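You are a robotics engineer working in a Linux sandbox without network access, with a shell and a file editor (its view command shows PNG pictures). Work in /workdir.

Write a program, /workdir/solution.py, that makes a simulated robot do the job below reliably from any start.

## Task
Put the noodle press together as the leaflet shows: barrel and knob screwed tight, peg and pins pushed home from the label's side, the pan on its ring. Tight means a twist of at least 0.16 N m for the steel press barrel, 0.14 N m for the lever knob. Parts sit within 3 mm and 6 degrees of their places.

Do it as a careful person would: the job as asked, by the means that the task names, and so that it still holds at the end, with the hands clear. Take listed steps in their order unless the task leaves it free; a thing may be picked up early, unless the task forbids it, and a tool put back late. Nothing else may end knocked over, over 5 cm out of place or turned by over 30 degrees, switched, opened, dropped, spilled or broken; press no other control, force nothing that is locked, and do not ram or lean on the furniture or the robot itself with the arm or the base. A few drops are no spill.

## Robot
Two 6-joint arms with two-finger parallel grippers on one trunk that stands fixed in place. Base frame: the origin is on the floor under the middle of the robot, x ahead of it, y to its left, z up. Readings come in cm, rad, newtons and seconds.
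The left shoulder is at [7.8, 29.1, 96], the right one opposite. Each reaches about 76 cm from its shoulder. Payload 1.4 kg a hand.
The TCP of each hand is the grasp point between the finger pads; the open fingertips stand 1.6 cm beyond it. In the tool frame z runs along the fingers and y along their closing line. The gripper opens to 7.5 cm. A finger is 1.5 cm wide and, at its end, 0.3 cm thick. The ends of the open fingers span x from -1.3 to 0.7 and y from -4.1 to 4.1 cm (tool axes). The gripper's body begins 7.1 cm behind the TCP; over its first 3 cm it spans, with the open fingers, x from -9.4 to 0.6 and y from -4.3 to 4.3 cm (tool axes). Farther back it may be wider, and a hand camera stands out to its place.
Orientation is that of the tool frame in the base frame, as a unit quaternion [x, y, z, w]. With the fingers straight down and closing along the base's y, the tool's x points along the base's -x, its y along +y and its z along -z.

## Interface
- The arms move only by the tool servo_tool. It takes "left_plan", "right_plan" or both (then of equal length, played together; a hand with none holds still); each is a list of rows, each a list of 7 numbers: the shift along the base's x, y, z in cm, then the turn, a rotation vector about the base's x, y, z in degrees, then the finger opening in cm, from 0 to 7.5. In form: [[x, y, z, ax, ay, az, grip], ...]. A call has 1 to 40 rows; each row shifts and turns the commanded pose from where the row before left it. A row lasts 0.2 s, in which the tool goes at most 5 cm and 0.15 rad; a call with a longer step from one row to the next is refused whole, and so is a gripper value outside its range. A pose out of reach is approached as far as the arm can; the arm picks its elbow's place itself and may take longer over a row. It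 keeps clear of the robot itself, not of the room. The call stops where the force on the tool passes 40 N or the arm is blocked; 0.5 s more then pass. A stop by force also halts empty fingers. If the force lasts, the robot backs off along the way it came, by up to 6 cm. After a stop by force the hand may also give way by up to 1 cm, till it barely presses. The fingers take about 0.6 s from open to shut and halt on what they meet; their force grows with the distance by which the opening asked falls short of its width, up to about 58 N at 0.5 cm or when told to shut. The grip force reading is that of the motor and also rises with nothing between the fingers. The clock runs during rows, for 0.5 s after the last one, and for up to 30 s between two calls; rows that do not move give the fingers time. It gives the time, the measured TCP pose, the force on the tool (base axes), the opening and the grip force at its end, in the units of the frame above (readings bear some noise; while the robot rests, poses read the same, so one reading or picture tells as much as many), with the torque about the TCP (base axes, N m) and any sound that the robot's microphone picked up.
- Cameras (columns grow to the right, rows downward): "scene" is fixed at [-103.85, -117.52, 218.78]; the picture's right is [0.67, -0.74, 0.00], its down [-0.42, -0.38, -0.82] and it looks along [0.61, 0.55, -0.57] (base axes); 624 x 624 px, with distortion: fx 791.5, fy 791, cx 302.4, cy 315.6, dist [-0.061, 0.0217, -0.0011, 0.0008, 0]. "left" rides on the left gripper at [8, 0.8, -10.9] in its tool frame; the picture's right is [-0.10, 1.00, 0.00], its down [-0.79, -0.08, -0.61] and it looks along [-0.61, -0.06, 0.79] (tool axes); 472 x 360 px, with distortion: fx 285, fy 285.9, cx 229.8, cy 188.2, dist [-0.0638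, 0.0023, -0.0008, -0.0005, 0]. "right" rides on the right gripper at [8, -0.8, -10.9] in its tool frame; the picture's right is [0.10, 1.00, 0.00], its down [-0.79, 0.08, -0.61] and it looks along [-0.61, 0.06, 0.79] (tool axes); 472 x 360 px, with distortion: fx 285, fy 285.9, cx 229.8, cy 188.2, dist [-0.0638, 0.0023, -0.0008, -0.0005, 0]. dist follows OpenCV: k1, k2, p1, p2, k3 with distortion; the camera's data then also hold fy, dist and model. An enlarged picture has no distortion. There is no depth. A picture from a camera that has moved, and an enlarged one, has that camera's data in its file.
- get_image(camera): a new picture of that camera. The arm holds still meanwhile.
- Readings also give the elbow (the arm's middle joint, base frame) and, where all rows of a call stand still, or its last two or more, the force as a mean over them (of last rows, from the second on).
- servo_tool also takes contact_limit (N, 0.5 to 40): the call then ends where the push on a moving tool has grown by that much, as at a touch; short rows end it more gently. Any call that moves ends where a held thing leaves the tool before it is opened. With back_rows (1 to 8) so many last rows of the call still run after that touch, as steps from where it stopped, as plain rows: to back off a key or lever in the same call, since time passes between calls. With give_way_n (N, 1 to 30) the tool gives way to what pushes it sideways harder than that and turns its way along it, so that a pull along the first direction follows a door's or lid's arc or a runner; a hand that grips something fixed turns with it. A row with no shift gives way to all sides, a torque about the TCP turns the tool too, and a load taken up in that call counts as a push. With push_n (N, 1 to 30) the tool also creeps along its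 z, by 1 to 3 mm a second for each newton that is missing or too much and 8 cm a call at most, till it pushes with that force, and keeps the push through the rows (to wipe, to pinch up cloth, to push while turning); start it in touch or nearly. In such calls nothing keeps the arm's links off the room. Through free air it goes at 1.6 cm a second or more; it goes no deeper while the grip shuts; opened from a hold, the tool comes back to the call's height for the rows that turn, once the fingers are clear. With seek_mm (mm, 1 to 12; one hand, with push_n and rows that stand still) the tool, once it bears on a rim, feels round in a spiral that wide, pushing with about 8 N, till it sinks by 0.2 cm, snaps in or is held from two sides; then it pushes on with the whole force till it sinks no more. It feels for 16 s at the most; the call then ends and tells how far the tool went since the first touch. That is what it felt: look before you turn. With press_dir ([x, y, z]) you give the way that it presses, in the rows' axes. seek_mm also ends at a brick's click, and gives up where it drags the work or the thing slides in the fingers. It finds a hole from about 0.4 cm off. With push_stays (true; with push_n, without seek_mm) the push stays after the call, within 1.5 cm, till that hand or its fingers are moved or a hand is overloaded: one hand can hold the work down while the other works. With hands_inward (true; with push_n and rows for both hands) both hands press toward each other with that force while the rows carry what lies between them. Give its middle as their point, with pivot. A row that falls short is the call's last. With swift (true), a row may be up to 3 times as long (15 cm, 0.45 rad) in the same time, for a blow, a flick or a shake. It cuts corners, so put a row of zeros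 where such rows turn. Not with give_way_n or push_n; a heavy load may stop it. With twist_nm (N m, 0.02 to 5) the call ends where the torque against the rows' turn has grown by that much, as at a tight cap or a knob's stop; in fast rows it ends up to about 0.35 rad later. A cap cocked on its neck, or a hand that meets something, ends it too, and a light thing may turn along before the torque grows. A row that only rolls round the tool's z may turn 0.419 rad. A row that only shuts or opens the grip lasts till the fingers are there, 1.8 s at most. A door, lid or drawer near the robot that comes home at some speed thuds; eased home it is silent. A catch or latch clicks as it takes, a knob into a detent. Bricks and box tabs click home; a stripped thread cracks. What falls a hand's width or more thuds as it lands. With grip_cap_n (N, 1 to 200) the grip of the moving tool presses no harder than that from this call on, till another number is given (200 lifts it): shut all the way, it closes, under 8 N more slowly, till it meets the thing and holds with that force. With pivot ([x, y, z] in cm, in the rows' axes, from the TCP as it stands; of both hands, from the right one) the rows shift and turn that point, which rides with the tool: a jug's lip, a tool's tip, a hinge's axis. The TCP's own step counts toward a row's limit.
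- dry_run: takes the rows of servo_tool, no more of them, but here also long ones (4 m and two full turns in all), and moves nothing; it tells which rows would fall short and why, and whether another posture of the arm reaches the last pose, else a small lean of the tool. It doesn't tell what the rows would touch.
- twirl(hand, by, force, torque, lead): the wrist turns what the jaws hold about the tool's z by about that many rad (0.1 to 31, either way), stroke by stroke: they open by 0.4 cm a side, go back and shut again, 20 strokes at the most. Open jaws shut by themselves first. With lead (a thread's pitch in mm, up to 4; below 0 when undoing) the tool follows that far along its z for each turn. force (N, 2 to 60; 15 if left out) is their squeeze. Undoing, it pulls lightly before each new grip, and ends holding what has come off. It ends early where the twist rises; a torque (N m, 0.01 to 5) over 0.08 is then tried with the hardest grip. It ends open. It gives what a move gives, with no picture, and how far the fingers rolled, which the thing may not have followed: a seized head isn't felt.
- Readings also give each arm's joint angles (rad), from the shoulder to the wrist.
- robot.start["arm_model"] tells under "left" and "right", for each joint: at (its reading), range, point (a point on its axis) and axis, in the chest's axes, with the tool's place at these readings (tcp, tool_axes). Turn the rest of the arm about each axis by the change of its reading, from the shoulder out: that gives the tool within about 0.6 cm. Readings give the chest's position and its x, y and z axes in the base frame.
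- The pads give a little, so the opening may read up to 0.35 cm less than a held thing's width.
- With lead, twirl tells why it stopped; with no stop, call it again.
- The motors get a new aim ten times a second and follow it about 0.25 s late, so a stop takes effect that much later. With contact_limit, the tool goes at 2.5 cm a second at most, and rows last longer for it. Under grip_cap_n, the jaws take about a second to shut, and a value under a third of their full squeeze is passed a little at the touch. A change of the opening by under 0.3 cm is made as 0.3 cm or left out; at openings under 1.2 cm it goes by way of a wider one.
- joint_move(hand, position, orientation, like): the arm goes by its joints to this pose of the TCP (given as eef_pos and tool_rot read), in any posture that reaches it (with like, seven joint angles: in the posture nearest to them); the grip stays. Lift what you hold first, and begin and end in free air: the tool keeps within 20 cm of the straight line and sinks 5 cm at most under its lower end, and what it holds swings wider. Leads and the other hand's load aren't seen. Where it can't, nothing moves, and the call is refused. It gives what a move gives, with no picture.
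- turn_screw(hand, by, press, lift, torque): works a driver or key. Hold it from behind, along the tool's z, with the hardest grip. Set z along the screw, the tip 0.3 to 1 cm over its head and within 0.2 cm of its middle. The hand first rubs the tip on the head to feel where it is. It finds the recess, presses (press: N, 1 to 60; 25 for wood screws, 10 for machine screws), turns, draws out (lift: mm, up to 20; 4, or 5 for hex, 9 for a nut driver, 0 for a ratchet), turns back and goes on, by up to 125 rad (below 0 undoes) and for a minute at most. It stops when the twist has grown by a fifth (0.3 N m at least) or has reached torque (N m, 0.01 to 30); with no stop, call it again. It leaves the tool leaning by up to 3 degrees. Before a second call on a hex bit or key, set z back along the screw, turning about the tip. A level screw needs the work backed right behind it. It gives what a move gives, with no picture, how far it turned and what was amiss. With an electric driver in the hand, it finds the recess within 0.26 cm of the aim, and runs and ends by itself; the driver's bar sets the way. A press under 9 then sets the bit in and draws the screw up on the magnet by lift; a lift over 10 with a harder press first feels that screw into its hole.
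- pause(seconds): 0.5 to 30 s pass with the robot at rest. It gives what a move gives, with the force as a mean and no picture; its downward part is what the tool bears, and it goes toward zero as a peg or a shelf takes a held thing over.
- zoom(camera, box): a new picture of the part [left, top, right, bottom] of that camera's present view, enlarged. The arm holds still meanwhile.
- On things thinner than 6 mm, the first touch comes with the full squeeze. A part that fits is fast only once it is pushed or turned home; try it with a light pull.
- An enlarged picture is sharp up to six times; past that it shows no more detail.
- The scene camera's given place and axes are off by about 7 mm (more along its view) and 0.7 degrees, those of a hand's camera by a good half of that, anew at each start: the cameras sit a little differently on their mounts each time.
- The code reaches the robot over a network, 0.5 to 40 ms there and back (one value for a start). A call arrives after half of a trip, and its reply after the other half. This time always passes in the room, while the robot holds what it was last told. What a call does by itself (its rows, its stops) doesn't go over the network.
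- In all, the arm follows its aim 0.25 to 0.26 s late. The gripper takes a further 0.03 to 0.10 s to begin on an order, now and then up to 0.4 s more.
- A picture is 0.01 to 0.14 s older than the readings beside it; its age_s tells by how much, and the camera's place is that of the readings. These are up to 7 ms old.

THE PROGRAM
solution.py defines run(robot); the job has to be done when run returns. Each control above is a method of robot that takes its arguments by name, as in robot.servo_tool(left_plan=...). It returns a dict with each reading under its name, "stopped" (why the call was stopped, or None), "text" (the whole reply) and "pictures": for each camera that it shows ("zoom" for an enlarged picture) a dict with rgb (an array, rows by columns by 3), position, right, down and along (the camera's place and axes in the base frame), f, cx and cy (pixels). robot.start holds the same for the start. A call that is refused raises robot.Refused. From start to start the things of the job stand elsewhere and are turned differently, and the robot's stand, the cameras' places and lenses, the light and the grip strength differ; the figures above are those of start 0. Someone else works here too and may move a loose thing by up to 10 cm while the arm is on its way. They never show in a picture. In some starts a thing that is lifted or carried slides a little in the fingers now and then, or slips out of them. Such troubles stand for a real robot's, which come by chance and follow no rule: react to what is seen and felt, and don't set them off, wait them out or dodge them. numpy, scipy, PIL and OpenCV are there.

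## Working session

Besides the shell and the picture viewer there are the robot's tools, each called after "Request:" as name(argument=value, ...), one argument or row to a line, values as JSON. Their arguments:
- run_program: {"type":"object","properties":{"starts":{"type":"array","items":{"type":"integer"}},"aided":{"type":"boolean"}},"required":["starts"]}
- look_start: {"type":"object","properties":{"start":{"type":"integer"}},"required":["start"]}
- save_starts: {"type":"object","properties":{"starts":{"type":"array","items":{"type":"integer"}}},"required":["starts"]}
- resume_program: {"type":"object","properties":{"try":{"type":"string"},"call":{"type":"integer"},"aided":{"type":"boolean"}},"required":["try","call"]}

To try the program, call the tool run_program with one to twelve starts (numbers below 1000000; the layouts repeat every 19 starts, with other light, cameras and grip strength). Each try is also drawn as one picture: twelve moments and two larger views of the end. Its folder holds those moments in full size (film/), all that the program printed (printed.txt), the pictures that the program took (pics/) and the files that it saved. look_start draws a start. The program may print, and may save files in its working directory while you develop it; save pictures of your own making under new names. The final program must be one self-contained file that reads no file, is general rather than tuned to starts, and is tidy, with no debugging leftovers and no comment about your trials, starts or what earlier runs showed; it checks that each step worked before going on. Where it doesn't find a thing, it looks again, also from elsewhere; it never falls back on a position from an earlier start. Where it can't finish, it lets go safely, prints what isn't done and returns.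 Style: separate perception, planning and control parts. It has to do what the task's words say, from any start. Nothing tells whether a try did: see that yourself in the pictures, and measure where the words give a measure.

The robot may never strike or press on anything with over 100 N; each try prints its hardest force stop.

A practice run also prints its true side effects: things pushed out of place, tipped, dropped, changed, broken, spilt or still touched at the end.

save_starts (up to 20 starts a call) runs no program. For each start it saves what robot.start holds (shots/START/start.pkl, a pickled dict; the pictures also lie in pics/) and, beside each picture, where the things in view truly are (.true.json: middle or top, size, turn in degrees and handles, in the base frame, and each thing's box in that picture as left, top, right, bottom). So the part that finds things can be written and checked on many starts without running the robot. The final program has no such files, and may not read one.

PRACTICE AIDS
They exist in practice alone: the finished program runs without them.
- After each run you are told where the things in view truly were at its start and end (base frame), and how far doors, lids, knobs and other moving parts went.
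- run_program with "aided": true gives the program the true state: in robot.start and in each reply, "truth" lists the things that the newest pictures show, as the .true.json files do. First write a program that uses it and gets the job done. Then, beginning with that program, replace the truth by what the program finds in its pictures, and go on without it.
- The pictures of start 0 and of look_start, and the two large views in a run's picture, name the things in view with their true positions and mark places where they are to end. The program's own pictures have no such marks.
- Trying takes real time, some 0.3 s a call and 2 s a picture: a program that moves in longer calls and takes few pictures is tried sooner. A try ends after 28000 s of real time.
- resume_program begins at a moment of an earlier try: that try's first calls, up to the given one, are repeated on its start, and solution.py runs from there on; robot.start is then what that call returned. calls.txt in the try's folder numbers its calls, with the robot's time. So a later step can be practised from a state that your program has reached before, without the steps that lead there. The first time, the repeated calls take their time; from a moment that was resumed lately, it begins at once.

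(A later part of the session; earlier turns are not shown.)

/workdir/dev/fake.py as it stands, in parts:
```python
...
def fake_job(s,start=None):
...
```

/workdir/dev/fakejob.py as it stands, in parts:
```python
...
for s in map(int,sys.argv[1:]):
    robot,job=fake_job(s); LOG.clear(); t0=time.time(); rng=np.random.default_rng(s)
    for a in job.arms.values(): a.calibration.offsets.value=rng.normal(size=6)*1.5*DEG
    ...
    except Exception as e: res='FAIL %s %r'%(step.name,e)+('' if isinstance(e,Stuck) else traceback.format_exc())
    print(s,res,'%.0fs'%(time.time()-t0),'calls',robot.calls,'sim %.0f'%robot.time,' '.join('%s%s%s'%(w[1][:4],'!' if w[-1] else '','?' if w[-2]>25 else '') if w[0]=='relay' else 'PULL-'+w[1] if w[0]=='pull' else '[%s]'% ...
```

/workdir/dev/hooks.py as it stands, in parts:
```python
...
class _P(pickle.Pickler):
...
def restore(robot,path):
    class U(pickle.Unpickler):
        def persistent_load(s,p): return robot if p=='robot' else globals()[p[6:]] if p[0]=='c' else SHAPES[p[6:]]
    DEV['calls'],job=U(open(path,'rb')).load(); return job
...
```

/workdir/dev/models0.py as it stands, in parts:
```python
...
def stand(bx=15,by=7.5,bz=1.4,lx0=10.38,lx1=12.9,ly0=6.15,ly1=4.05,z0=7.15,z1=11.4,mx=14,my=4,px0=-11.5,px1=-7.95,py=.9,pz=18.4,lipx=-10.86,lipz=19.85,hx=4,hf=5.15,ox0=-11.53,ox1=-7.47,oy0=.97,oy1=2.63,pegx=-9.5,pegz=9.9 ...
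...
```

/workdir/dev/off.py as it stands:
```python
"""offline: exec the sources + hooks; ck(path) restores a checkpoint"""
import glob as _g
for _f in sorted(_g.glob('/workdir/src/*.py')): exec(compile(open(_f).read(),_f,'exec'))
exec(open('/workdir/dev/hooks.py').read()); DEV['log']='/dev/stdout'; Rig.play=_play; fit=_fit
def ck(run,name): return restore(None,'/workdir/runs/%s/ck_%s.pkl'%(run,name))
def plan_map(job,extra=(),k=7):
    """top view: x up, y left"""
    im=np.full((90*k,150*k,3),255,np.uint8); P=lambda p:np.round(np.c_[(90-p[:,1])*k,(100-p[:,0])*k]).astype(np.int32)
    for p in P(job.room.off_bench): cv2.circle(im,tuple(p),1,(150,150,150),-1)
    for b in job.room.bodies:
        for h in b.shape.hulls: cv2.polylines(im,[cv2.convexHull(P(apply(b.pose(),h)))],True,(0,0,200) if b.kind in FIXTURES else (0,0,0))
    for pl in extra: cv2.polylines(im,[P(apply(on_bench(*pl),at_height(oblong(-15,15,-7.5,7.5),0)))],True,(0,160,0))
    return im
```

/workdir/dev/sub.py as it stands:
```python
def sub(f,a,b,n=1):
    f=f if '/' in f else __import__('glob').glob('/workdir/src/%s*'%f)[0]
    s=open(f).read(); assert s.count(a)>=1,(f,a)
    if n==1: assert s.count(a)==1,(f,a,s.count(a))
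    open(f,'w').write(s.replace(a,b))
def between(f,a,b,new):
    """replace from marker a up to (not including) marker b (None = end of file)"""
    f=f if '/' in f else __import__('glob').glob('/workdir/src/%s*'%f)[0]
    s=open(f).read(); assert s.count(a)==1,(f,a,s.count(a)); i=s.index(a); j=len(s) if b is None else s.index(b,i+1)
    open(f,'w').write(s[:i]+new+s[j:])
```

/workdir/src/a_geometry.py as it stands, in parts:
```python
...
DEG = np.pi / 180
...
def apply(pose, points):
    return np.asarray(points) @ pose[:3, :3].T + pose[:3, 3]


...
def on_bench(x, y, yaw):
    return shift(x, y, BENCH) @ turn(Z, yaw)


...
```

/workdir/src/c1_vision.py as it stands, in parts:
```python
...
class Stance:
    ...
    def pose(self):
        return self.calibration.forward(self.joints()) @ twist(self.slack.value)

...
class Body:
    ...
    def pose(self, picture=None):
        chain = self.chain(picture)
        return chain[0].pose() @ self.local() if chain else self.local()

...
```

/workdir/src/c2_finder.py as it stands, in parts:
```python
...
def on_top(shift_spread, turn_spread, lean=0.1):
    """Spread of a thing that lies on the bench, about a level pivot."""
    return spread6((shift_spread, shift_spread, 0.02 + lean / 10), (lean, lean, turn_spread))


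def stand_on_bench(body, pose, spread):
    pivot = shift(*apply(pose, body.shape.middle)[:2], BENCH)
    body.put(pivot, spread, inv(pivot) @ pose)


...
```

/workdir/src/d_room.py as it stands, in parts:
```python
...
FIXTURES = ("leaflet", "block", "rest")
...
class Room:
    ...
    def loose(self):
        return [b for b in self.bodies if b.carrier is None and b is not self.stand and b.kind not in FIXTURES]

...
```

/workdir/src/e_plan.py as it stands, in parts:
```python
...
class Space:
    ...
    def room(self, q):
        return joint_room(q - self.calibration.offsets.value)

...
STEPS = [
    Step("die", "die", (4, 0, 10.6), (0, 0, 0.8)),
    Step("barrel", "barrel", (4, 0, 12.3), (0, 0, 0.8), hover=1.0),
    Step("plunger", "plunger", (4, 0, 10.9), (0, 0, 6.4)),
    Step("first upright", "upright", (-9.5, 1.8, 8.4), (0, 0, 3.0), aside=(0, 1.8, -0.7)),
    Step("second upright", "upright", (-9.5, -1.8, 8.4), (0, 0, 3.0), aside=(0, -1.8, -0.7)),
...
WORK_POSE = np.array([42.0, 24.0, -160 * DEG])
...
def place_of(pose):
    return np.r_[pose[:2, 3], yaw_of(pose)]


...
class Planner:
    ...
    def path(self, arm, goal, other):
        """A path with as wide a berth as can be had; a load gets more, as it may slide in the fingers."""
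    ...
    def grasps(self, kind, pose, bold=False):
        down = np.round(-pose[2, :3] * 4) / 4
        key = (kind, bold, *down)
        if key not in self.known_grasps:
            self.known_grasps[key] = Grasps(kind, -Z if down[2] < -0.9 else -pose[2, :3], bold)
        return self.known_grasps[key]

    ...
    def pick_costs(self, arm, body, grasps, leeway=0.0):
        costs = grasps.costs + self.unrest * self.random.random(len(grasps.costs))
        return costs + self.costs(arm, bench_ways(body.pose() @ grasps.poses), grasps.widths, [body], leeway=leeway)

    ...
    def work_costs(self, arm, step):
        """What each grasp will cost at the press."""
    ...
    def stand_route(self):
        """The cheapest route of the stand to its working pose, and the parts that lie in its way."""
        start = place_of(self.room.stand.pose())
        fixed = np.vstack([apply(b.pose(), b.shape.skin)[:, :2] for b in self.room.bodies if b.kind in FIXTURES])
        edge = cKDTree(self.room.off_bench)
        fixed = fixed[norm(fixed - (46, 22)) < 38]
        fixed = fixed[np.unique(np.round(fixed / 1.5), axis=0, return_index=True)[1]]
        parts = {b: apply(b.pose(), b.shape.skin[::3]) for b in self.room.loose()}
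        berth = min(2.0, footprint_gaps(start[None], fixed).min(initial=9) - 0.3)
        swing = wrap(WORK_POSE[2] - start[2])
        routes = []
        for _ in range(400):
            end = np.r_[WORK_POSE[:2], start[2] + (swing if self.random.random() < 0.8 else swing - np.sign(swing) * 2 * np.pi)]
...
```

View /tmp/v.png

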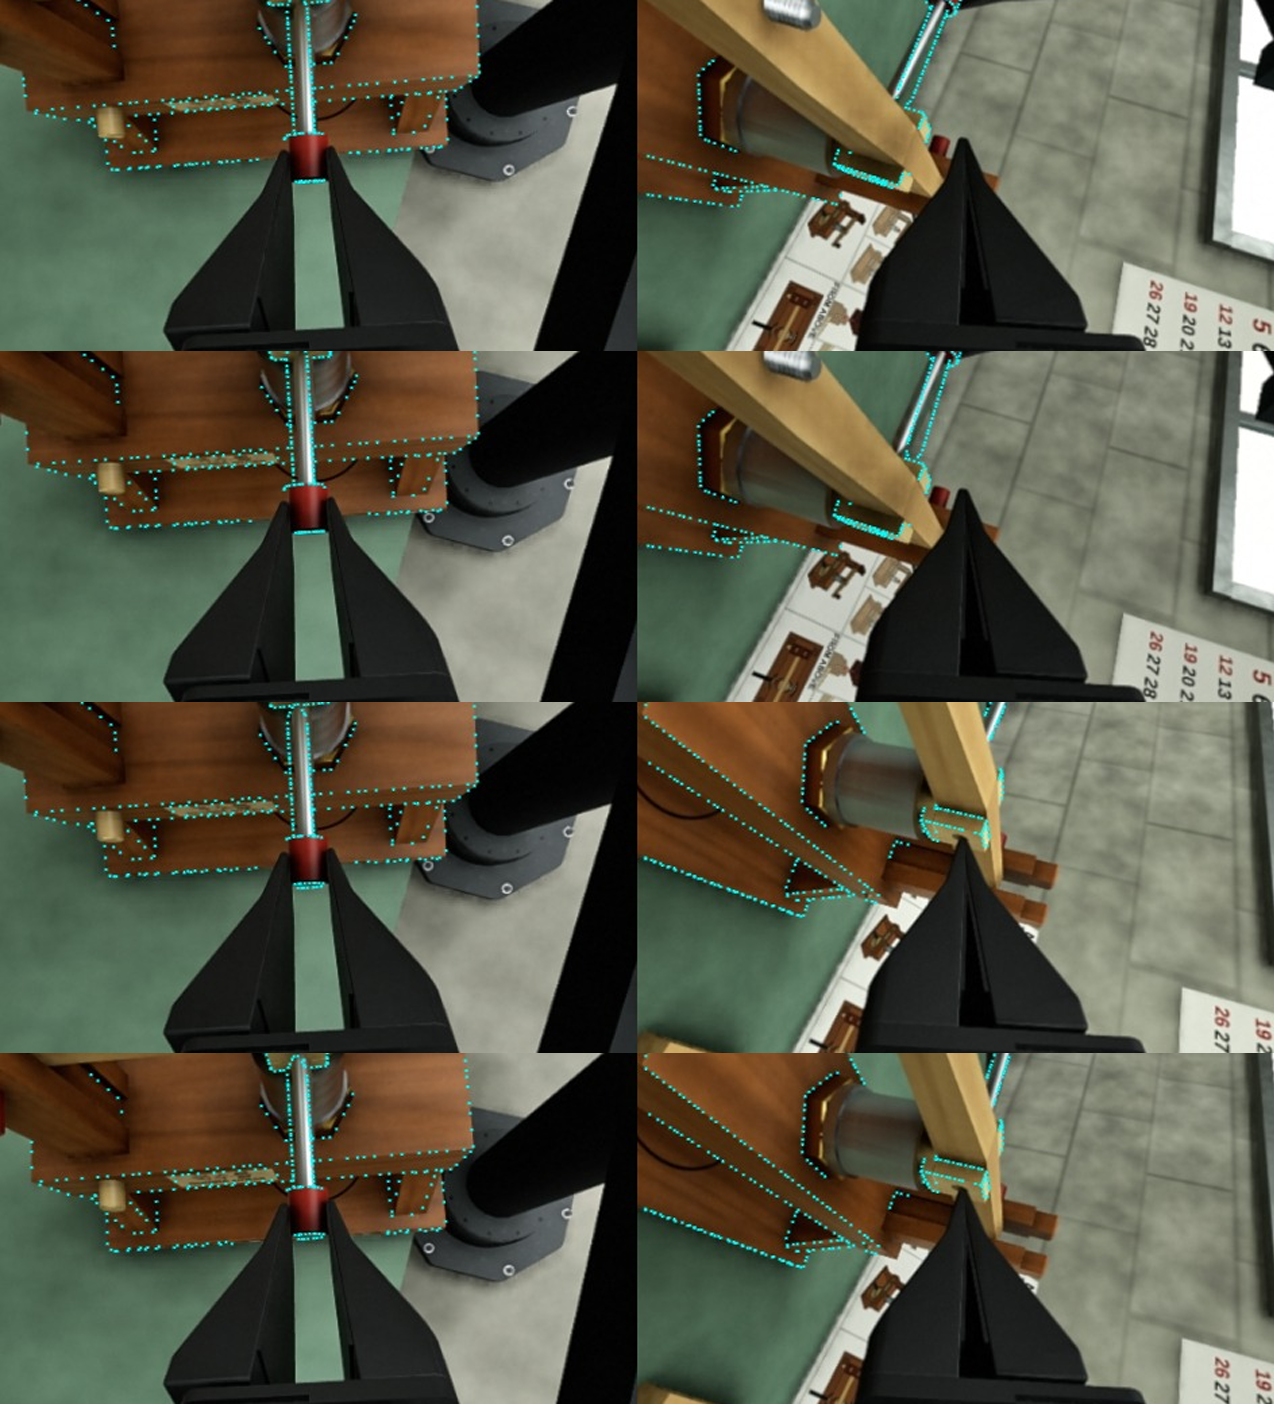

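```bash
cd /workdir && cat src/c1_vision.py
```

```text
# ======================================================================================
# Perception 1: fitting the models' edges to pictures
# ======================================================================================

class Unknown:
    """A vector that the pictures are to tell, with a normal prior around zero."""

    def __init__(self, spread):
        self.spread = np.array(spread, float)
        self.value = np.zeros(len(self.spread))


def spread6(shifts, turns):
    """Spreads of a pose from cm and degrees, each a number or one per axis."""
    return np.r_[np.broadcast_to(shifts, 3), np.broadcast_to(turns, 3) * DEG]


class Calibration:
    """What lies between an arm's readings and the true poses of its tool and camera."""

    PLAY = np.array([0.16, 0.07, 0.02, 0.03, 0.07, 0.07]) * DEG

    def __init__(self, hand):
        self.hand = hand
        self.offsets = Unknown(np.array([1.2, 1.5, 1.5, 2.5, 2.5, 2.5]) * DEG)
        self.footing = Unknown(spread6((0.9, 0.4, 0.5), (0.4, 0.8, 0.05)))
        self.mount = Unknown(spread6(0.35, 0.3))

    def base(self):
        at = frame(origin=arm_base(self.hand))
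        return at @ twist(self.footing.value) @ inv(at)

    def forward(self, q):
        return self.base() @ forward(self.hand, q)

    def inverse(self, tools):
        return inverse(self.hand, inv(self.base()) @ tools)

    def balls(self, q, riding):
        centres, radii = arm_balls(self.hand, q, riding)
        return apply(self.base(), centres), radii

    def true_joints(self, read, strain=0.0):
        return read + self.offsets.value + joint_sag(self.hand, read) - self.PLAY * strain

    def read_joints(self, true, strain=0.0):
        return 2 * true - self.true_joints(true, strain)


class Stance:
    """An arm as it stands at one moment."""

    def __init__(self, calibration, read, strain, width):
        self.calibration, self.hand, self.width = calibration, calibration.hand, width
        self.bent = calibration.true_joints(read, strain) - calibration.offsets.value
        self.slack = Unknown(spread6(0.05, 0.1))
        self.unknowns = [calibration.offsets, calibration.footing, self.slack]

    def joints(self):
        return self.bent + self.calibration.offsets.value

    def pose(self):
        return self.calibration.forward(self.joints()) @ twist(self.slack.value)

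    def balls(self):
        return self.calibration.balls(self.joints(), hand_balls(self.width))


class Body:
    """A thing of the job. It stands in the room or rides on a carrier: the stand or a hand."""

    def __init__(self, kind, pivot, spread, rest=None):
        self.kind, self.shape = kind, SHAPES[kind]
        self.put(pivot, spread, rest)

    def put(self, pivot, spread, rest=None, carrier=None):
        """Believe it at carrier * pivot * rest, give or take the spread about the pivot."""
        self.carrier, self.pivot, self.error = carrier, pivot, Unknown(spread)
        self.rest = np.eye(4) if rest is None else rest

    def loosen(self, spread):
        self.put(self.pivot @ twist(self.error.value), spread, self.rest, self.carrier)

    def local(self):
        return self.pivot @ twist(self.error.value) @ self.rest

    def chain(self, picture=None):
        """The carriers, a hand taken as it stood when the picture was made."""
        if self.carrier is None:
            return []
        if isinstance(self.carrier, Body):
            return [self.carrier]
        return [picture.stances[self.carrier.hand] if picture else self.carrier.stance]

    def pose(self, picture=None):
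        chain = self.chain(picture)
        return chain[0].pose() @ self.local() if chain else self.local()

    @property
    def unknowns(self):
        return [self.error]

    def middle(self):
        return apply(self.pose(), self.shape.middle)


def camera_pose(data):
    u, _, v = np.linalg.svd(np.array([data["right"], data["down"], data["along"]], float).T)
    return frame(u @ v, data["position"])


# Paints: the hue in degrees, its spread, and the least depth of colour.
HUES = {"green": (-135, 20, 0.08), "yellow": (-82, 17, 0.13), "brown": (-55, 11, 0.15), "red": (-20, 19, 0.15)}


class Picture:
    """A pinhole picture, with the arms' stances at its moment."""

    def __init__(self, data, camera, stances, mount, tool_read=None):
        self.camera, self.stances, self.mount = camera, stances, mount
        self.focal = np.array([data["f"], data.get("fy") or data["f"]], float)
        self.centre = np.array([data["cx"], data["cy"]], float) + PIXEL_SHIFT
        self.rgb = np.ascontiguousarray(data["rgb"][..., :3])
        if data.get("dist") is not None:
            self.rgb = cv2.undistort(self.rgb, self.intrinsics(), np.array(data["dist"], float))
        self.size = np.array(self.rgb.shape[1::-1])
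        self.given = camera_pose(data)
        self.stance = stances.get(camera)
        self.unknowns = [mount]
        if self.stance:
            self.given = inv(tool_read) @ self.given
            self.unknowns += self.stance.unknowns
            self.gripper = gripper_shape(self.stance.width)
        self._tones = self._paints = None

    def intrinsics(self):
        return np.array([[self.focal[0], 0, self.centre[0]], [0, self.focal[1], self.centre[1]], [0, 0, 1]])

    def pose(self):
        mounted = self.given @ twist(self.mount.value)
        return self.stance.pose() @ mounted if self.stance else mounted

    def view_of(self, body):
        return inv(self.pose()) @ body.pose(self)

    def project(self, points):
        return points[..., :2] / np.maximum(points[..., 2:], 1e-3) * self.focal + self.centre

    def tones(self):
        """Brightness and two colour differences; colour counts more, as shadows leave it alone."""
        if self._tones is None:
            mix = np.array([[0.33, 0.34, 0.33], [1.1, -1.1, 0], [-0.35, -0.35, 0.7]], np.float32)
            self._tones = cv2.GaussianBlur(cv2.transform(self.rgb.astype(np.float32), mix), (0, 0), 0.8)
        return self._tones

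    def paints(self):
        """How much each pixel looks like each paint, judged against the bench's green."""
        if self._paints is None:
            logs = np.log(cv2.GaussianBlur(self.rgb.astype(np.float32), (0, 0), 0.9) + 8)
            chroma, light = logs[..., ::2] - logs[..., 1:2], logs.mean(-1)
            greenish = (chroma[..., 0] < -0.09) & (chroma[..., 1] < -0.02) & (light > 3.9)
            bench = np.median(chroma[greenish], 0) if greenish.sum() > 3000 else np.float32([-0.21, -0.21])
            a, b = np.moveaxis(chroma - bench - 0.21, -1, 0)
            hue, depth = np.arctan2(b, a) / np.float32(DEG), np.hypot(a, b)
            paints = {name: np.clip((depth - least) / 0.07, 0, 1) * np.exp(-0.5 * (wrap(hue - mean, 360) / spread) ** 4)
                      for name, (mean, spread, least) in HUES.items()}
            paints["grey"] = np.clip((0.17 - depth) / 0.07, 0, 1)
            usual = cv2.blur(paints["green"] * light, (61, 61)) / (cv2.blur(paints["green"], (61, 61)) + 1e-4)
            odd = np.clip((np.abs(light - usual) - 0.12) / 0.4, 0, 1)
            paints["steel"] = np.maximum(np.minimum(paints["green"] + paints["grey"], 1) * odd, 0.7 * paints["grey"])
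            self._paints = {name: (255 * np.clip(p, 0, 1)).astype(np.uint8) for name, p in paints.items()}
        return self._paints

    def silhouette(self, shape, view, grow=0):
        mask = np.zeros(self.rgb.shape[:2], np.uint8)
        for hull in shape.hulls:
            seen = apply(view, hull)
            if seen[:, 2].max() > 2:
                seen[:, 2] = np.maximum(seen[:, 2], 1.0)
                cv2.fillConvexPoly(mask, cv2.convexHull(np.round(self.project(seen)).astype(np.int32)), 1)
        return cv2.dilate(mask, np.ones((2 * grow + 1,) * 2, np.uint8)) > 0

    def open_view(self, bodies, grow=2):
        """The pixels that show neither the robot nor any of the given bodies."""
        back = inv(self.pose())
        covered = self.silhouette(self.gripper, back @ self.stance.pose(), 5).astype(np.uint8)
        for centres, radii in [s.balls() for s in self.stances.values() if s is not self.stance]:
            for centre, radius in zip(apply(back, centres), radii):
                if centre[2] > max(radius, 0.5 * norm(centre[:2])):
                    size = 1.25 * (radius + 0.3) * self.focal[0] * norm(centre) / centre[2] ** 2
                    cv2.circle(covered, tuple(int(v) for v in self.project(centre)), int(size), 1, -1)
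        for body in bodies:
            covered |= self.silhouette(body.shape, self.view_of(body), grow)
        return covered == 0

    def contrast(self, pixels, normals, reach):
        """Along each normal, from -reach to reach: where the edges are and how strong, 0 to 1."""
        steps = np.arange(-reach - 2, reach + 3)
        line = pixels[:, None] + steps[:, None] * normals[:, None]
        profile = 0
        for aside in (-2, 0, 2):
            at = (line + aside * normals[:, None, ::-1] * (-1, 1)).astype(np.float32)
            profile = profile + cv2.remap(self.tones(), at, None, cv2.INTER_LINEAR, borderMode=cv2.BORDER_REPLICATE) / 3
        slope = norm(profile[:, 2:] - profile[:, :-2]) / 2
        before, here, after = slope[:, :-2], slope[:, 1:-1], slope[:, 2:]
        peak = (here > before) & (here >= after)
        places = steps[2:-2] + np.where(peak, 0.5 * (before - after) / np.minimum(before - 2 * here + after, -1e-6), 0)
        strength = np.maximum(here / (profile[:, 2:-2, 0] + 50) - 0.008, 0) * peak
        return places, strength / (strength + 0.025)

    def blocked(self, points, bodies):
        """Which points (camera frame) the robot or the given bodies hide."""
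        pose = self.pose()
        solids = [(b.shape, b.pose(self)) for b in bodies]
        if self.stance:
            solids.append((self.gripper, self.stance.pose()))
        balls = [s.balls() for hand, s in self.stances.items() if hand != self.camera]
        return hidden_from(pose[:3, 3], apply(pose, points), solids, balls)


def hidden_from(eye, points, solids, balls):
    """Which points lie behind posed shapes or behind sets of balls."""
    hidden = np.zeros(len(points), bool)
    ranges = norm(points - eye)
    rays = (points - eye) / ranges[:, None]
    for shape, pose in solids:
        middle = apply(pose, shape.middle) - eye
        near = ~hidden & (middle @ middle - (rays @ middle) ** 2 < (shape.radius + 0.2) ** 2)
        if near.any():
            back = inv(pose)
            hidden[near] = shape.hides(apply(back, eye), apply(back, points[near]), 0.06)
    for centres, radii in balls:
        ahead = rays @ (centres - eye).T
        along = np.clip(ahead, 0, ranges[:, None])
        hidden |= (((centres - eye) ** 2).sum(1) - 2 * along * ahead + along ** 2 < (1.15 * radii + 0.1) ** 2).any(1)
    return hidden


PIXEL_SHIFT = 0.0


def outline(picture, shape, view, others, most=350):
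    """Evenly spread edge points of a shape that are in view: model points and image normals."""
    eye = inv(view)[:3, 3]
    points, tangents = shape.edges(eye)
    seen = apply(view, points)
    pixels = picture.project(seen)
    along = picture.project(seen + Shape.STEP * tangents @ view[:3, :3].T) - pixels
    share = norm(along) / 3 * ((seen[:, 2] > 2) & (pixels > 5).all(1) & (pixels < picture.size - 6).all(1))
    share *= min(1.0, 2 * most / max(np.minimum(share, 1).sum(), 1))
    keep = np.flatnonzero(np.arange(len(points)) * 0.6180339887 % 1 < share)
    keep = keep[~shape.hides(eye, points[keep], -0.03)]
    keep = keep[~picture.blocked(seen[keep], others)]
    return points[keep], along[keep][:, ::-1] * (1, -1) / norm(along[keep])[:, None]


def edge_gradients(picture, view, points, normals):
    """Places of points along their normals, and how a twist of the body changes them."""
    seen = apply(view, points)
    pull = normals * picture.focal / seen[:, 2:]
    pull = np.c_[pull, -(pull * seen[:, :2]).sum(1) / seen[:, 2]] @ view[:3, :3]
    return (picture.project(seen) * normals).sum(1), np.c_[pull, np.cross(points, pull)]


def search_edges(strength, effect):
    """Cross-entropy search for the standard-normal error that lays most points on edges."""
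    _, sizes, axes = np.linalg.svd(effect, full_matrices=False)
    sizes = sizes / np.sqrt(len(effect))
    axes = axes[sizes > 0.6]
    if not len(axes):
        return np.zeros(effect.shape[1])
    effect = (effect @ axes.T).astype(np.float32)
    reach, rows = strength.shape[1] // 2, np.arange(len(effect))[:, None]
    random = np.random.default_rng(0)
    tries, scale = random.normal(size=(3000, len(axes))) * 1.3, np.full(len(axes), 0.6)
    for blur in np.geomspace(max(sizes[0] / 6, 1.0), 0.8, 5):
        field = np.zeros_like(strength, np.float32)
        for k in range(-int(2.5 * blur), int(2.5 * blur) + 1):
            np.maximum(field, np.roll(strength, k, 1) * np.exp(-0.5 * (k / blur) ** 2), out=field)
        field[:, [0, -1]] = field.mean()
        places = np.clip((effect @ tries.T.astype(np.float32) + reach + 0.5).astype(int), 0, 2 * reach)
        score = field[rows, places].mean(0) - 0.004 * (tries ** 2).sum(1)
        best = tries[np.argsort(-score)[:25]]
        scale = np.minimum(0.75 * scale, 1.5 * blur / sizes[:len(axes)])
        tries = np.vstack([best, np.repeat(best, 36, 0) + random.normal(size=(900, len(axes))) * scale])
    return best[0] @ axes


class Match:
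    """The edges of one body in one picture, found within a covariance of its expected view."""

    def __init__(self, picture, body, covariance, others):
        self.picture, self.body = picture, body
        self.quality, self.count = 0.0, 0
        expected = picture.view_of(body)
        root = np.linalg.cholesky(covariance + np.diag(spread6(0.02, 0.1) ** 2))
        error = np.zeros(6)
        for stage, width in enumerate((None, 2.5, 1.2)):
            view = expected @ twist(root @ error)
            if stage < 2:
                points, normals = outline(picture, body.shape, view, others, 150 if stage == 0 else 350)
            if len(points) < 12:
                return
            places, effect = edge_gradients(picture, view, points, normals)
            effect = effect @ root
            reach = int(np.clip(3 * norm(effect).mean() + 4, 6, 110)) if stage == 0 else 7
            offsets, strength = picture.contrast(picture.project(apply(view, points)), normals, reach)
            if stage == 0:
                error = search_edges(strength, effect)
                continue
            step, rows = np.zeros(6), np.arange(len(points))
            for tolerance in (width, 0.75 * width, 0.6 * width):
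                fit = strength * np.exp(-0.5 * ((offsets - (effect @ step)[:, None]) / tolerance) ** 2)
                pick = fit.argmax(1)
                weights, found = fit[rows, pick], offsets[rows, pick]
                step = np.linalg.solve(effect.T @ (effect * weights[:, None]) + np.eye(6),
                                       effect.T @ (weights * found) - error)
            error = error + step
        self.view, self.count = expected @ twist(root @ error), len(points)
        self.points, self.normals, self.places = points, normals, places + found
        self.weights = strength[rows, pick] * (np.abs(found - effect @ step) < 2.5)
        self.quality = self.agreement(self.view)

    def agreement(self, view=None):
        """The share of the edges in view that the picture bears out, 0 to 1."""
        view = self.picture.view_of(self.body) if view is None else view
        misses = self.places - edge_gradients(self.picture, view, self.points, self.normals)[0]
        return float((self.weights * np.exp(-0.5 * (misses / 1.3) ** 2)).mean())


class Adjustment:
    """Least squares over some unknowns, from any number of matches."""

    def __init__(self, unknowns):
        self.unknowns = list(dict.fromkeys(unknowns))
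        ends = np.cumsum([len(u.value) for u in self.unknowns])
        self.starts = {u: end - len(u.value) for u, end in zip(self.unknowns, ends)}
        self.prior = np.concatenate([u.spread for u in self.unknowns]) ** -2.0
        self.covariance = np.diag(1 / self.prior)

    def effect(self, picture, body):
        """The body's view, the columns that bear on it, and their effect as twists of the body."""
        view = picture.view_of(body)
        back, columns, twists = inv(view), [], []
        involved = picture.unknowns + body.unknowns + [u for c in body.chain(picture) for u in c.unknowns]
        for unknown in dict.fromkeys(involved):
            for i in range(len(unknown.value) if unknown in self.starts else 0):
                unknown.value[i] += 1e-5
                d = (back @ picture.view_of(body)) * 1e5
                unknown.value[i] -= 1e-5
                columns.append(self.starts[unknown] + i)
                twists.append([d[0, 3], d[1, 3], d[2, 3], d[2, 1], d[0, 2], d[1, 0]])
        return view, np.array(columns, int), np.array(twists).reshape(-1, 6).T

    def match(self, picture, body, bodies, inflate=1.0):
        _, columns, effect = self.effect(picture, body)
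        covariance = effect @ self.covariance[np.ix_(columns, columns)] @ effect.T
        return Match(picture, body, covariance * inflate ** 2, [b for b in bodies if b is not body])

    def solve(self, matches, tolerances=(20, 6, 2.5, 1.2, 1.0), rounds=2):
        for _ in range(rounds):
            terms = []
            for m in matches:
                view, columns, effect = self.effect(m.picture, m.body)
                places, gradients = edge_gradients(m.picture, view, m.points, m.normals)
                terms.append((columns, gradients @ effect, m.places - places, m.weights * min(1.0, 100 / m.count)))
            values = np.concatenate([u.value for u in self.unknowns])
            step = np.zeros(len(values))
            for tolerance in tolerances:
                information, pull = np.diag(self.prior), -self.prior * values
                for columns, gradients, misses, weights in terms:
                    weights = weights / (1 + ((misses - gradients @ step[columns]) / tolerance) ** 2) ** 1.5
                    information[np.ix_(columns, columns)] += gradients.T @ (gradients * weights[:, None])
                    pull[columns] += gradients.T @ (weights * misses)
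                step = np.linalg.solve(information, pull)
            for unknown, start in self.starts.items():
                unknown.value += step[start:start + len(unknown.value)]
            tolerances = tolerances[-3:]
        self.covariance = np.linalg.inv(information)


def fit(pictures, targets, bodies, also=(), rounds=2, fixed=False):
    """Fit the targets' poses, unless they are fixed, and other unknowns to the pictures.

    Gives each target's quality of fit and number of edge points."""
    adjustment = Adjustment([b.error for b in targets if not fixed] + list(also))
    matches = []
    for body, picture in itertools.product(targets, pictures):
        match = adjustment.match(picture, body, bodies, 1.5 if matches else 1.0)
        if match.quality > 0.25:
            matches.append(match)
            adjustment.solve(matches, rounds=1)
    for _ in range(rounds - 1):
        matches = [adjustment.match(p, b, bodies, 3.0) for p in pictures for b in targets]
        matches = [m for m in matches if m.count]
        adjustment.solve([m for m in matches if m.quality > 0.2])
    result = {}
    for body in targets:
        own = [m for m in matches if m.body is body]
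        count = sum(m.count for m in own)
        result[body] = (sum(m.agreement() * m.count for m in own) / max(count, 1), count)
    return result
```

```bash
cd /workdir && cat > /tmp/p6.py <<'E'
import sys,time
exec(open('/workdir/dev/off.py').read()); exec(open('/workdir/dev/fake.py').read())
robot,job=fake_job(3)
rng=np.random.default_rng(0)
job.room.bodies[:]=[job.room.stand]
for trial in range(14):
    for a in job.arms.values(): a.calibration.offsets.value=rng.normal(size=6)*1.6*DEG
    pl=WORK_POSE+np.r_[rng.uniform(-1.3,1.3,2),rng.uniform(-5,5)*DEG]
    stand_on_bench(job.room.stand,on_bench(*pl),on_top(.3,2))
    out=[]
    for st in STEPS:
        c=[job.planner.work_costs(a,st) for a in job.arms.values()]
        out.append('%s %d/%d'%(st.name[:4],np.isfinite(c[0]).sum(),np.isfinite(c[1]).sum()))
    print(pl.round(1),(job.arms['left'].calibration.offsets.value/DEG).round(1),' '.join(out))
E
time python3 /tmp/p6.py; sed -n 1,127p src/b_kinematics.py | grep -n "JOINT_\|def " 
```

```text
[42.9 22.8 -2.8] [ 0.2 -0.2  1.   0.2 -0.9  0.6] die 72/30 barr 24/0 plun 16/6 firs 48/0 seco 44/0 peg 10/0 leve 11/2 pivo 11/0 fork 11/0 head 42/0 knob 24/0 pan 13/0
[43.3 24.5 -2.8] [-1.2 -0.9 -0.5  0.7  1.7 -0.2] die 72/24 barr 24/0 plun 16/4 firs 44/0 seco 40/0 peg 10/0 leve 11/2 pivo 11/0 fork 13/0 head 34/0 knob 24/0 pan 13/0
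[42.2 23.6 -2.8] [-1.6 -0.3 -0.3  0.9  0.3  0.6] die 72/30 barr 24/0 plun 16/6 firs 46/0 seco 42/0 peg 10/0 leve 11/2 pivo 11/0 fork 12/0 head 34/0 knob 24/0 pan 12/0
[42.8 23.3 -2.9] [-0.5  2.3  3.1  2.9  2.1  0.6] die 72/30 barr 24/0 plun 16/4 firs 44/0 seco 38/0 peg 10/0 leve 11/2 pivo 10/0 fork 14/0 head 26/0 knob 24/0 pan 11/0
[41.8 25.2 -2.8] [-0.7 -1.9  2.8 -0.8  0.5 -0.4] die 66/24 barr 24/0 plun 16/4 firs 46/0 seco 40/0 peg 10/0 leve 11/2 pivo 10/0 fork 13/0 head 26/0 knob 24/0 pan 11/0
[43.1 23.  -2.8] [ 0.9  2.9 -2.1 -1.1  1.5  0.1] die 72/30 barr 24/0 plun 16/6 firs 44/0 seco 40/0 peg 10/0 leve 11/2 pivo 11/0 fork 11/0 head 36/0 knob 24/0 pan 14/0
[42.8 25.1 -2.8] [-1.2  2.7 -0.5  2.5 -0.7 -1.2] die 72/24 barr 24/0 plun 16/4 firs 46/0 seco 38/0 peg 10/0 leve 11/0 pivo 10/0 fork 16/0 head 24/0 knob 24/0 pan 11/0
[40.9 24.9 -2.9] [-1.7  1.4 -2.  -1.1  1.  -3.6] die 72/30 barr 24/0 plun 16/2 firs 44/0 seco 32/0 peg 10/0 leve 11/0 pivo 10/0 fork 13/0 head 14/0 knob 24/0 pan 10/0
[42.2 23.4 -2.8] [ 1.3  1.9  1.3  1.4  0.1 -2.3] die 72/30 barr 24/0 plun 16/6 firs 48/0 seco 42/0 peg 10/0 leve 11/2 pivo 11/0 fork 13/0 head 36/0 knob 24/0 pan 12/0
[41.8 24.9 -2.9] [ 2.1 -0.   1.7  2.2  1.8 -3.8] die 72/24 barr 24/0 plun 16/2 firs 46/0 seco 34/0 peg 10/0 leve 12/0 pivo 10/0 fork 14/0 head 16/0 knob 24/0 pan 11/0
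[43.2 24.7 -2.8] [-1.3  1.7 -0.5  0.1 -1.4 -0.8] die 72/24 barr 24/0 plun 16/4 firs 50/0 seco 42/0 peg 10/0 leve 11/1 pivo 10/0 fork 15/0 head 28/0 knob 24/0 pan 11/0
[43.1 24.6 -2.7] [-0.4  2.9 -0.1  0.1 -2.4  2.6] die 72/24 barr 24/0 plun 16/6 firs 52/0 seco 50/0 peg 10/0 leve 11/2 pivo 11/0 fork 15/0 head 50/0 knob 24/0 pan 12/0
[40.9 25.3 -2.8] [-3.1 -0.4 -0.3 -1.7  1.  -0.3] die 66/24 barr 24/0 plun 16/2 firs 48/0 seco 40/0 peg 10/0 leve 11/1 pivo 10/0 fork 12/0 head 28/0 knob 24/0 pan 11/0
[42.  24.6 -2.8] [-0.1 -0.5  2.6 -2.1 -0.9 -0.8] die 72/24 barr 24/0 plun 16/4 firs 44/0 seco 34/0 peg 10/0 leve 11/1 pivo 10/0 fork 14/0 head 12/0 knob 24/0 pan 11/0
9:JOINT_LOW = np.array([-2.583, -1.536, 0.035, -1.536, 0.035, -2.059])
10:JOINT_HIGH = np.array([3.019, 2.059, 3.054, 1.536, 3.107, 2.059])
15:def arm_base(hand):
19:def linkage(hand, q):
44:def forward(hand, q):
48:def inverse(hand, tool):
69:def jacobian(hand, q, point=np.zeros(3)):
76:def pose_error(tool, target, point=np.zeros(3)):
82:def joint_room(q):
84:    low, high = np.maximum(JOINT_LOW, [-9, -9, 0.5, -9, 0.3, -9]), np.minimum(JOINT_HIGH, [9, 9, 9, 9, 2.84, 9])
88:def joint_sag(hand, q):
112:def hand_balls(width):
118:def arm_balls(hand, q, riding):
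real	0m19.117s
user	0m33.262s
sys	0m1.327s
```

```bash
cd /workdir && python3 - <<'E'
s=open('dev/fakejob.py').read()
s=s.replace("    print(s,res,","    if res!='OK':\n        job.rig.robot=None; del job.rig.picture,job.grip,job.let_go; job.planner.known_grasps={}; _P(open('/tmp/fail_%d.pkl'%s,'wb')).dump((0,job))\n    print(s,res,")
s=s.replace("    robot,job=fake_job(s);","    robot,job=fake_job(s%19);")
open('dev/fakejob.py','w').write(s)
E
python3 - <<'E'
import sys; sys.path.insert(0,'/workdir/dev')
from sub import *
sub('e_',"""        fixed = np.vstack([apply(b.pose(), b.shape.skin)[:, :2] for b in self.room.bodies if b.kind in FIXTURES])
""","""        fixed = np.vstack([np.zeros((0, 2))] + [apply(b.pose(), b.shape.skin)[:, :2]
                                                for b in self.room.bodies if b.kind in FIXTURES])
""")
E
export OMP_NUM_THREADS=1 OPENBLAS_NUM_THREADS=1; (python3 dev/fakejob.py 2 10 14 7 > /tmp/a.txt 2>&1 &  python3 dev/fakejob.py 6 18 4 16 8 > /tmp/b.txt 2>&1; wait); cat /tmp/a.txt /tmp/b.txt | cut -c1-400
```

```text
2 FAIL head block Stuck('no grasp of the head reaches the press') 27s calls 452 sim 871 die leve pan | | | | upri | | | pin! | pin | PULL-head PULL-head head? head? head? head? [no grasp of the head reaches the press] head? head? head? head? head? [no grasp of the head reaches the press] head? head? head? head? head? [no grasp of the head reaches the press]
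10 FAIL head block Stuck('no grasp of the head reaches the press') 19s calls 417 sim 775 leve barr | | | | upri | | | | pin | head!? head? head? head? head? [no grasp of the head reaches the press] head? head? head? head? head? [no grasp of the head reaches the press] head? head? head? head? head? [no grasp of the head reaches the press]
14 FAIL knob Stuck('no grasp of the knob reaches the press') 27s calls 524 sim 1009 upri upri leve? peg? head!? head | | plun | | | peg | leve | | pin | | knob? knob? knob? knob? knob? [no grasp of the knob reaches the press] knob? knob? knob? knob? knob? [no grasp of the knob reaches the press] knob? knob? knob? knob? knob? [no grasp of the knob reaches the press]
7 FAIL head block Stuck('no way to take the head') 48s calls 561 sim 956 leve | | | | upri | | | | | [no way to take the head] [no way to take the head] [no way to take the head]
6 FAIL head block Stuck('no way to take the head') 19s calls 252 sim 563 die leve pin | | | | | peg | | | pin | [no way to take the head] [no way to take the head] [no way to take the head]
18 FAIL head block Stuck('no way to take the head') 18s calls 253 sim 548 leve | | | | | peg | | pin | pin | [no way to take the head] [no way to take the head] [no way to take the head]
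4 FAIL knob Stuck('no way to take the knob') 39s calls 491 sim 927 die | barr | | upri | upri | peg! | | | pin | head | [no way to take the knob] [no way to take the knob] [no way to take the knob]
16 FAIL knob Stuck('no way to take the knob') 20s calls 263 sim 586 leve pin | | | | | | | | pin | head | [no way to take the knob] [no way to take the knob] [no way to take the knob]
8 OK 64s calls 806 sim 1354 leve | | | | upri | | | pin | pin | head | knob | pan! | 
```

```bash
cd /workdir && cat > /tmp/p7.py <<'E'
import sys,time
exec(open('/workdir/dev/off.py').read()); exec(open('/workdir/dev/fake.py').read())
ims=[]
for s,name in ((2,'head block'),(10,'head block'),(14,'knob'),(7,'head block'),(6,'head block'),(18,'head block'),(4,'knob'),(16,'knob')):
    job=restore(None,'/tmp/fail_%d.pkl'%s); P=job.planner; P.unrest=0
    st=[x for x in STEPS if x.name==name][0]; b=[b for b in job.room.loose() if b.kind==st.kind][0]
    print(s,name,'stand',place_of(job.room.stand.pose()),'part',place_of(b.pose()),'work',[np.isfinite(P.work_costs(a,st)).sum() for a in job.arms.values()],
      'pick',[[np.isfinite(P.pick_costs(a,b,P.grasps(b.kind,b.pose(),lw>0),lw)).sum() for a in job.arms.values()] for lw in (0,.35,.7)],[ (a.calibration.offsets.value/DEG).round(1) for a in job.arms.values()])
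    ims.append(plan_map(job,k=4)[60:,30:])
cv2.imwrite('/tmp/v.png',np.vstack([np.hstack(ims[i:i+2]) for i in range(0,8,2)]))
E
python3 /tmp/p7.py; sed -n 76,127p src/b_kinematics.py
```

```text
2 head block stand [42.18 23.45 -2.86] part [37.02  6.    1.96] work [np.int64(12), np.int64(0)] pick [[np.int64(30), np.int64(14)], [np.int64(102), np.int64(42)], [np.int64(109), np.int64(46)]] [array([ 0.3, -0.8, -0.6, -3.7,  2.7,  1.7]), array([-0.5,  1.2,  0.4, -0.8,  1.5, -0.5])]
10 head block stand [43.15 24.29 -2.87] part [50.57 11.97  1.96] work [np.int64(12), np.int64(0)] pick [[np.int64(17), np.int64(7)], [np.int64(49), np.int64(18)], [np.int64(52), np.int64(21)]] [array([-1.7, -1.1, -1.2,  0.4, -0.4,  0.2]), array([ 1.3,  1.3,  0.7, -0.7, -1.1, -1.2])]
14 knob stand [41.42 23.86 -2.72] part [37.13  7.41  0.  ] work [np.int64(0), np.int64(0)] pick [[np.int64(45), np.int64(41)], [np.int64(182), np.int64(160)], [np.int64(215), np.int64(185)]] [array([ 1. , -1.5, -2.4, -4.4, -0.5,  1.9]), array([ 0. ,  0.8,  1.5, -1.3,  4. , -1.3])]
7 head block stand [39.17 24.8  -2.8 ] part [73.2  -7.9  -2.13] work [np.int64(36), np.int64(0)] pick [[np.int64(0), np.int64(0)], [np.int64(0), np.int64(0)], [np.int64(0), np.int64(0)]] [array([ 0. ,  0.4, -0.4, -1.3, -0.7, -1.5]), array([ 0.1,  2. , -0.7, -0.9,  0.7,  0.5])]
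6 head block stand [41.96 23.45 -2.72] part [74.6  -9.6  -2.78] work [np.int64(42), np.int64(0)] pick [[np.int64(0), np.int64(0)], [np.int64(0), np.int64(0)], [np.int64(0), np.int64(0)]] [array([ 1.6,  2.7, -3.8, -0.2,  1.5,  2. ]), array([ 1. ,  2.2,  0.4,  0.8,  0.3, -1.6])]
18 head block stand [40.41 24.12 -2.87] part [73.2  -9.9  -1.82] work [np.int64(16), np.int64(0)] pick [[np.int64(0), np.int64(0)], [np.int64(0), np.int64(0)], [np.int64(0), np.int64(0)]] [array([-0.6, -1.7,  1. , -1.7,  3. ,  1.4]), array([-0.5,  0.9,  2.4,  4.3, -1.4,  1.6])]
4 knob stand [39.75 24.83 -2.8 ] part [ 70.3  -30.6    2.58] work [np.int64(24), np.int64(0)] pick [[np.int64(0), np.int64(9)], [np.int64(0), np.int64(26)], [np.int64(0), np.int64(33)]] [array([-1. , -0.3,  2.5,  1. , -2.5, -0. ]), array([-0.9,  0.2, -2.4,  0.4,  0.4,  2.4])]
16 knob stand [41.94 23.83 -2.72] part [70.3  -6.9   3.07] work [np.int64(24), np.int64(0)] pick [[np.int64(0), np.int64(2)], [np.int64(0), np.int64(5)], [np.int64(0), np.int64(8)]] [array([-0.9,  0.9,  1.6,  1.5,  2.7, -0.6]), array([ 0.8, -0.5, -2.1, -1.1,  0.2, -1.4])]
def pose_error(tool, target, point=np.zeros(3)):
    """The shift of a point on the tool and the turn that lead to the target, in base axes."""
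    spin = Rotation.from_matrix(target[:3, :3] @ tool[:3, :3].T).as_rotvec()
    return np.r_[apply(target, point) - apply(tool, point), spin]


def joint_room(q):
    """How far joint angles are from their ends, a stretched elbow and a folded wrist."""
    low, high = np.maximum(JOINT_LOW, [-9, -9, 0.5, -9, 0.3, -9]), np.minimum(JOINT_HIGH, [9, 9, 9, 9, 2.84, 9])
    return np.nan_to_num(np.minimum(q - low, high - q), nan=-1.0).min(-1)


def joint_sag(hand, q):
    """How far the links bend beyond the motors' readings under the arm's own weight."""
    tool, at = linkage(hand, q)
    weights = [(12.0, (at["shoulder"] + at["elbow"]) / 2), (10.0, (at["elbow"] + at["hinge"]) / 2),
               (9.0, at["wrist"]), (7.0, tool[..., :3, :] @ np.array([-4, 0, -9, 1.0]))]
    joints = [(at["shoulder"], at["across"], 0.04), (at["elbow"], at["across"], 0.08), (at["hinge"], at["across"], 0.2),
              (at["wrist"], -SIDE[hand] * at["sway_axis"], 0.7)]
    sag = np.zeros(np.shape(q))
    for j, (point, axis, give) in enumerate(joints):
        lever = sum(w * (c - point) for w, c in weights[j:]) / 100
        sag[..., j + 1] = give * DEG * (lever[..., 0] * axis[..., 1] - lever[..., 1] * axis[..., 0])
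    return sag


FINGER_BALLS = np.array([(x, r, z, r) for z, r, xs in [
    (1.42, 0.18, (-0.7, 0, 0.57)), (0.75, 0.27, (-1.35, -0.45, 0.48)), (0.0, 0.4, (-1.95, -0.8, 0.35)),
    (-1.0, 0.6, (-2.7, -1.3, 0.15)), (-2.2, 0.83, (-3.6, -1.9, -0.1)), (-3.5, 1.15, (-4.5, -2.5, -0.4)),
    (-5.2, 1.45, (-8.0, -5.5, -3.0, -0.7))] for x in xs])
HAND_BALLS = np.array(
    [(x, y, -7.0, 1.5) for x in (-8.0, -4.4, -0.8) for y in (-3.8, -1.3, 1.3, 3.8)]
    + [(-4.4, 0, z, 3.1) for z in (-10, -13.5, -17)] + [(-8.2, 0, -9.5, 2.0)]
    + [(x, 0, -11.6, 1.0) for x in (0.5, 3, 5.5)] + [(8.7, 0, -11.6, 2.2)])


def hand_balls(width):
    """Balls (x, y, z, radius) that cover the gripper and its camera, in the tool frame."""
    finger = FINGER_BALLS + (0, width / 2, 0, 0)
    return np.vstack([finger, finger * (1, -1, 1, 1), HAND_BALLS])


def arm_balls(hand, q, riding):
    """Centres and radii of balls that cover the arm, after those that ride on the tool."""
    tool, at = linkage(hand, q)
    crank = at["elbow"] + ELBOW_OFFSET * at["elbow_back"]
    links = [(at["wrist"] - d * at["sway_axis"], 3.7) for d in (5.5, 8.5)] + [(at["hinge"], 4.8)]
    links += [(crank + t * (at["hinge"] - crank), 3.9) for t in (0.8, 0.6, 0.4, 0.2)] + [(crank, 5.0), (at["elbow"], 5.5)]
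    links += [(at["shoulder"] + t * (at["elbow"] - at["shoulder"]), 4.5) for t in (0.75, 0.5, 0.25, 0.0)]
    carried = riding[:, :3] @ np.swapaxes(tool[..., :3, :3], -1, -2) + tool[..., None, :3, 3]
    return (np.concatenate([carried, np.stack([c for c, _ in links], -2)], -2),
            np.r_[riding[:, 3], [r for _, r in links]])
```

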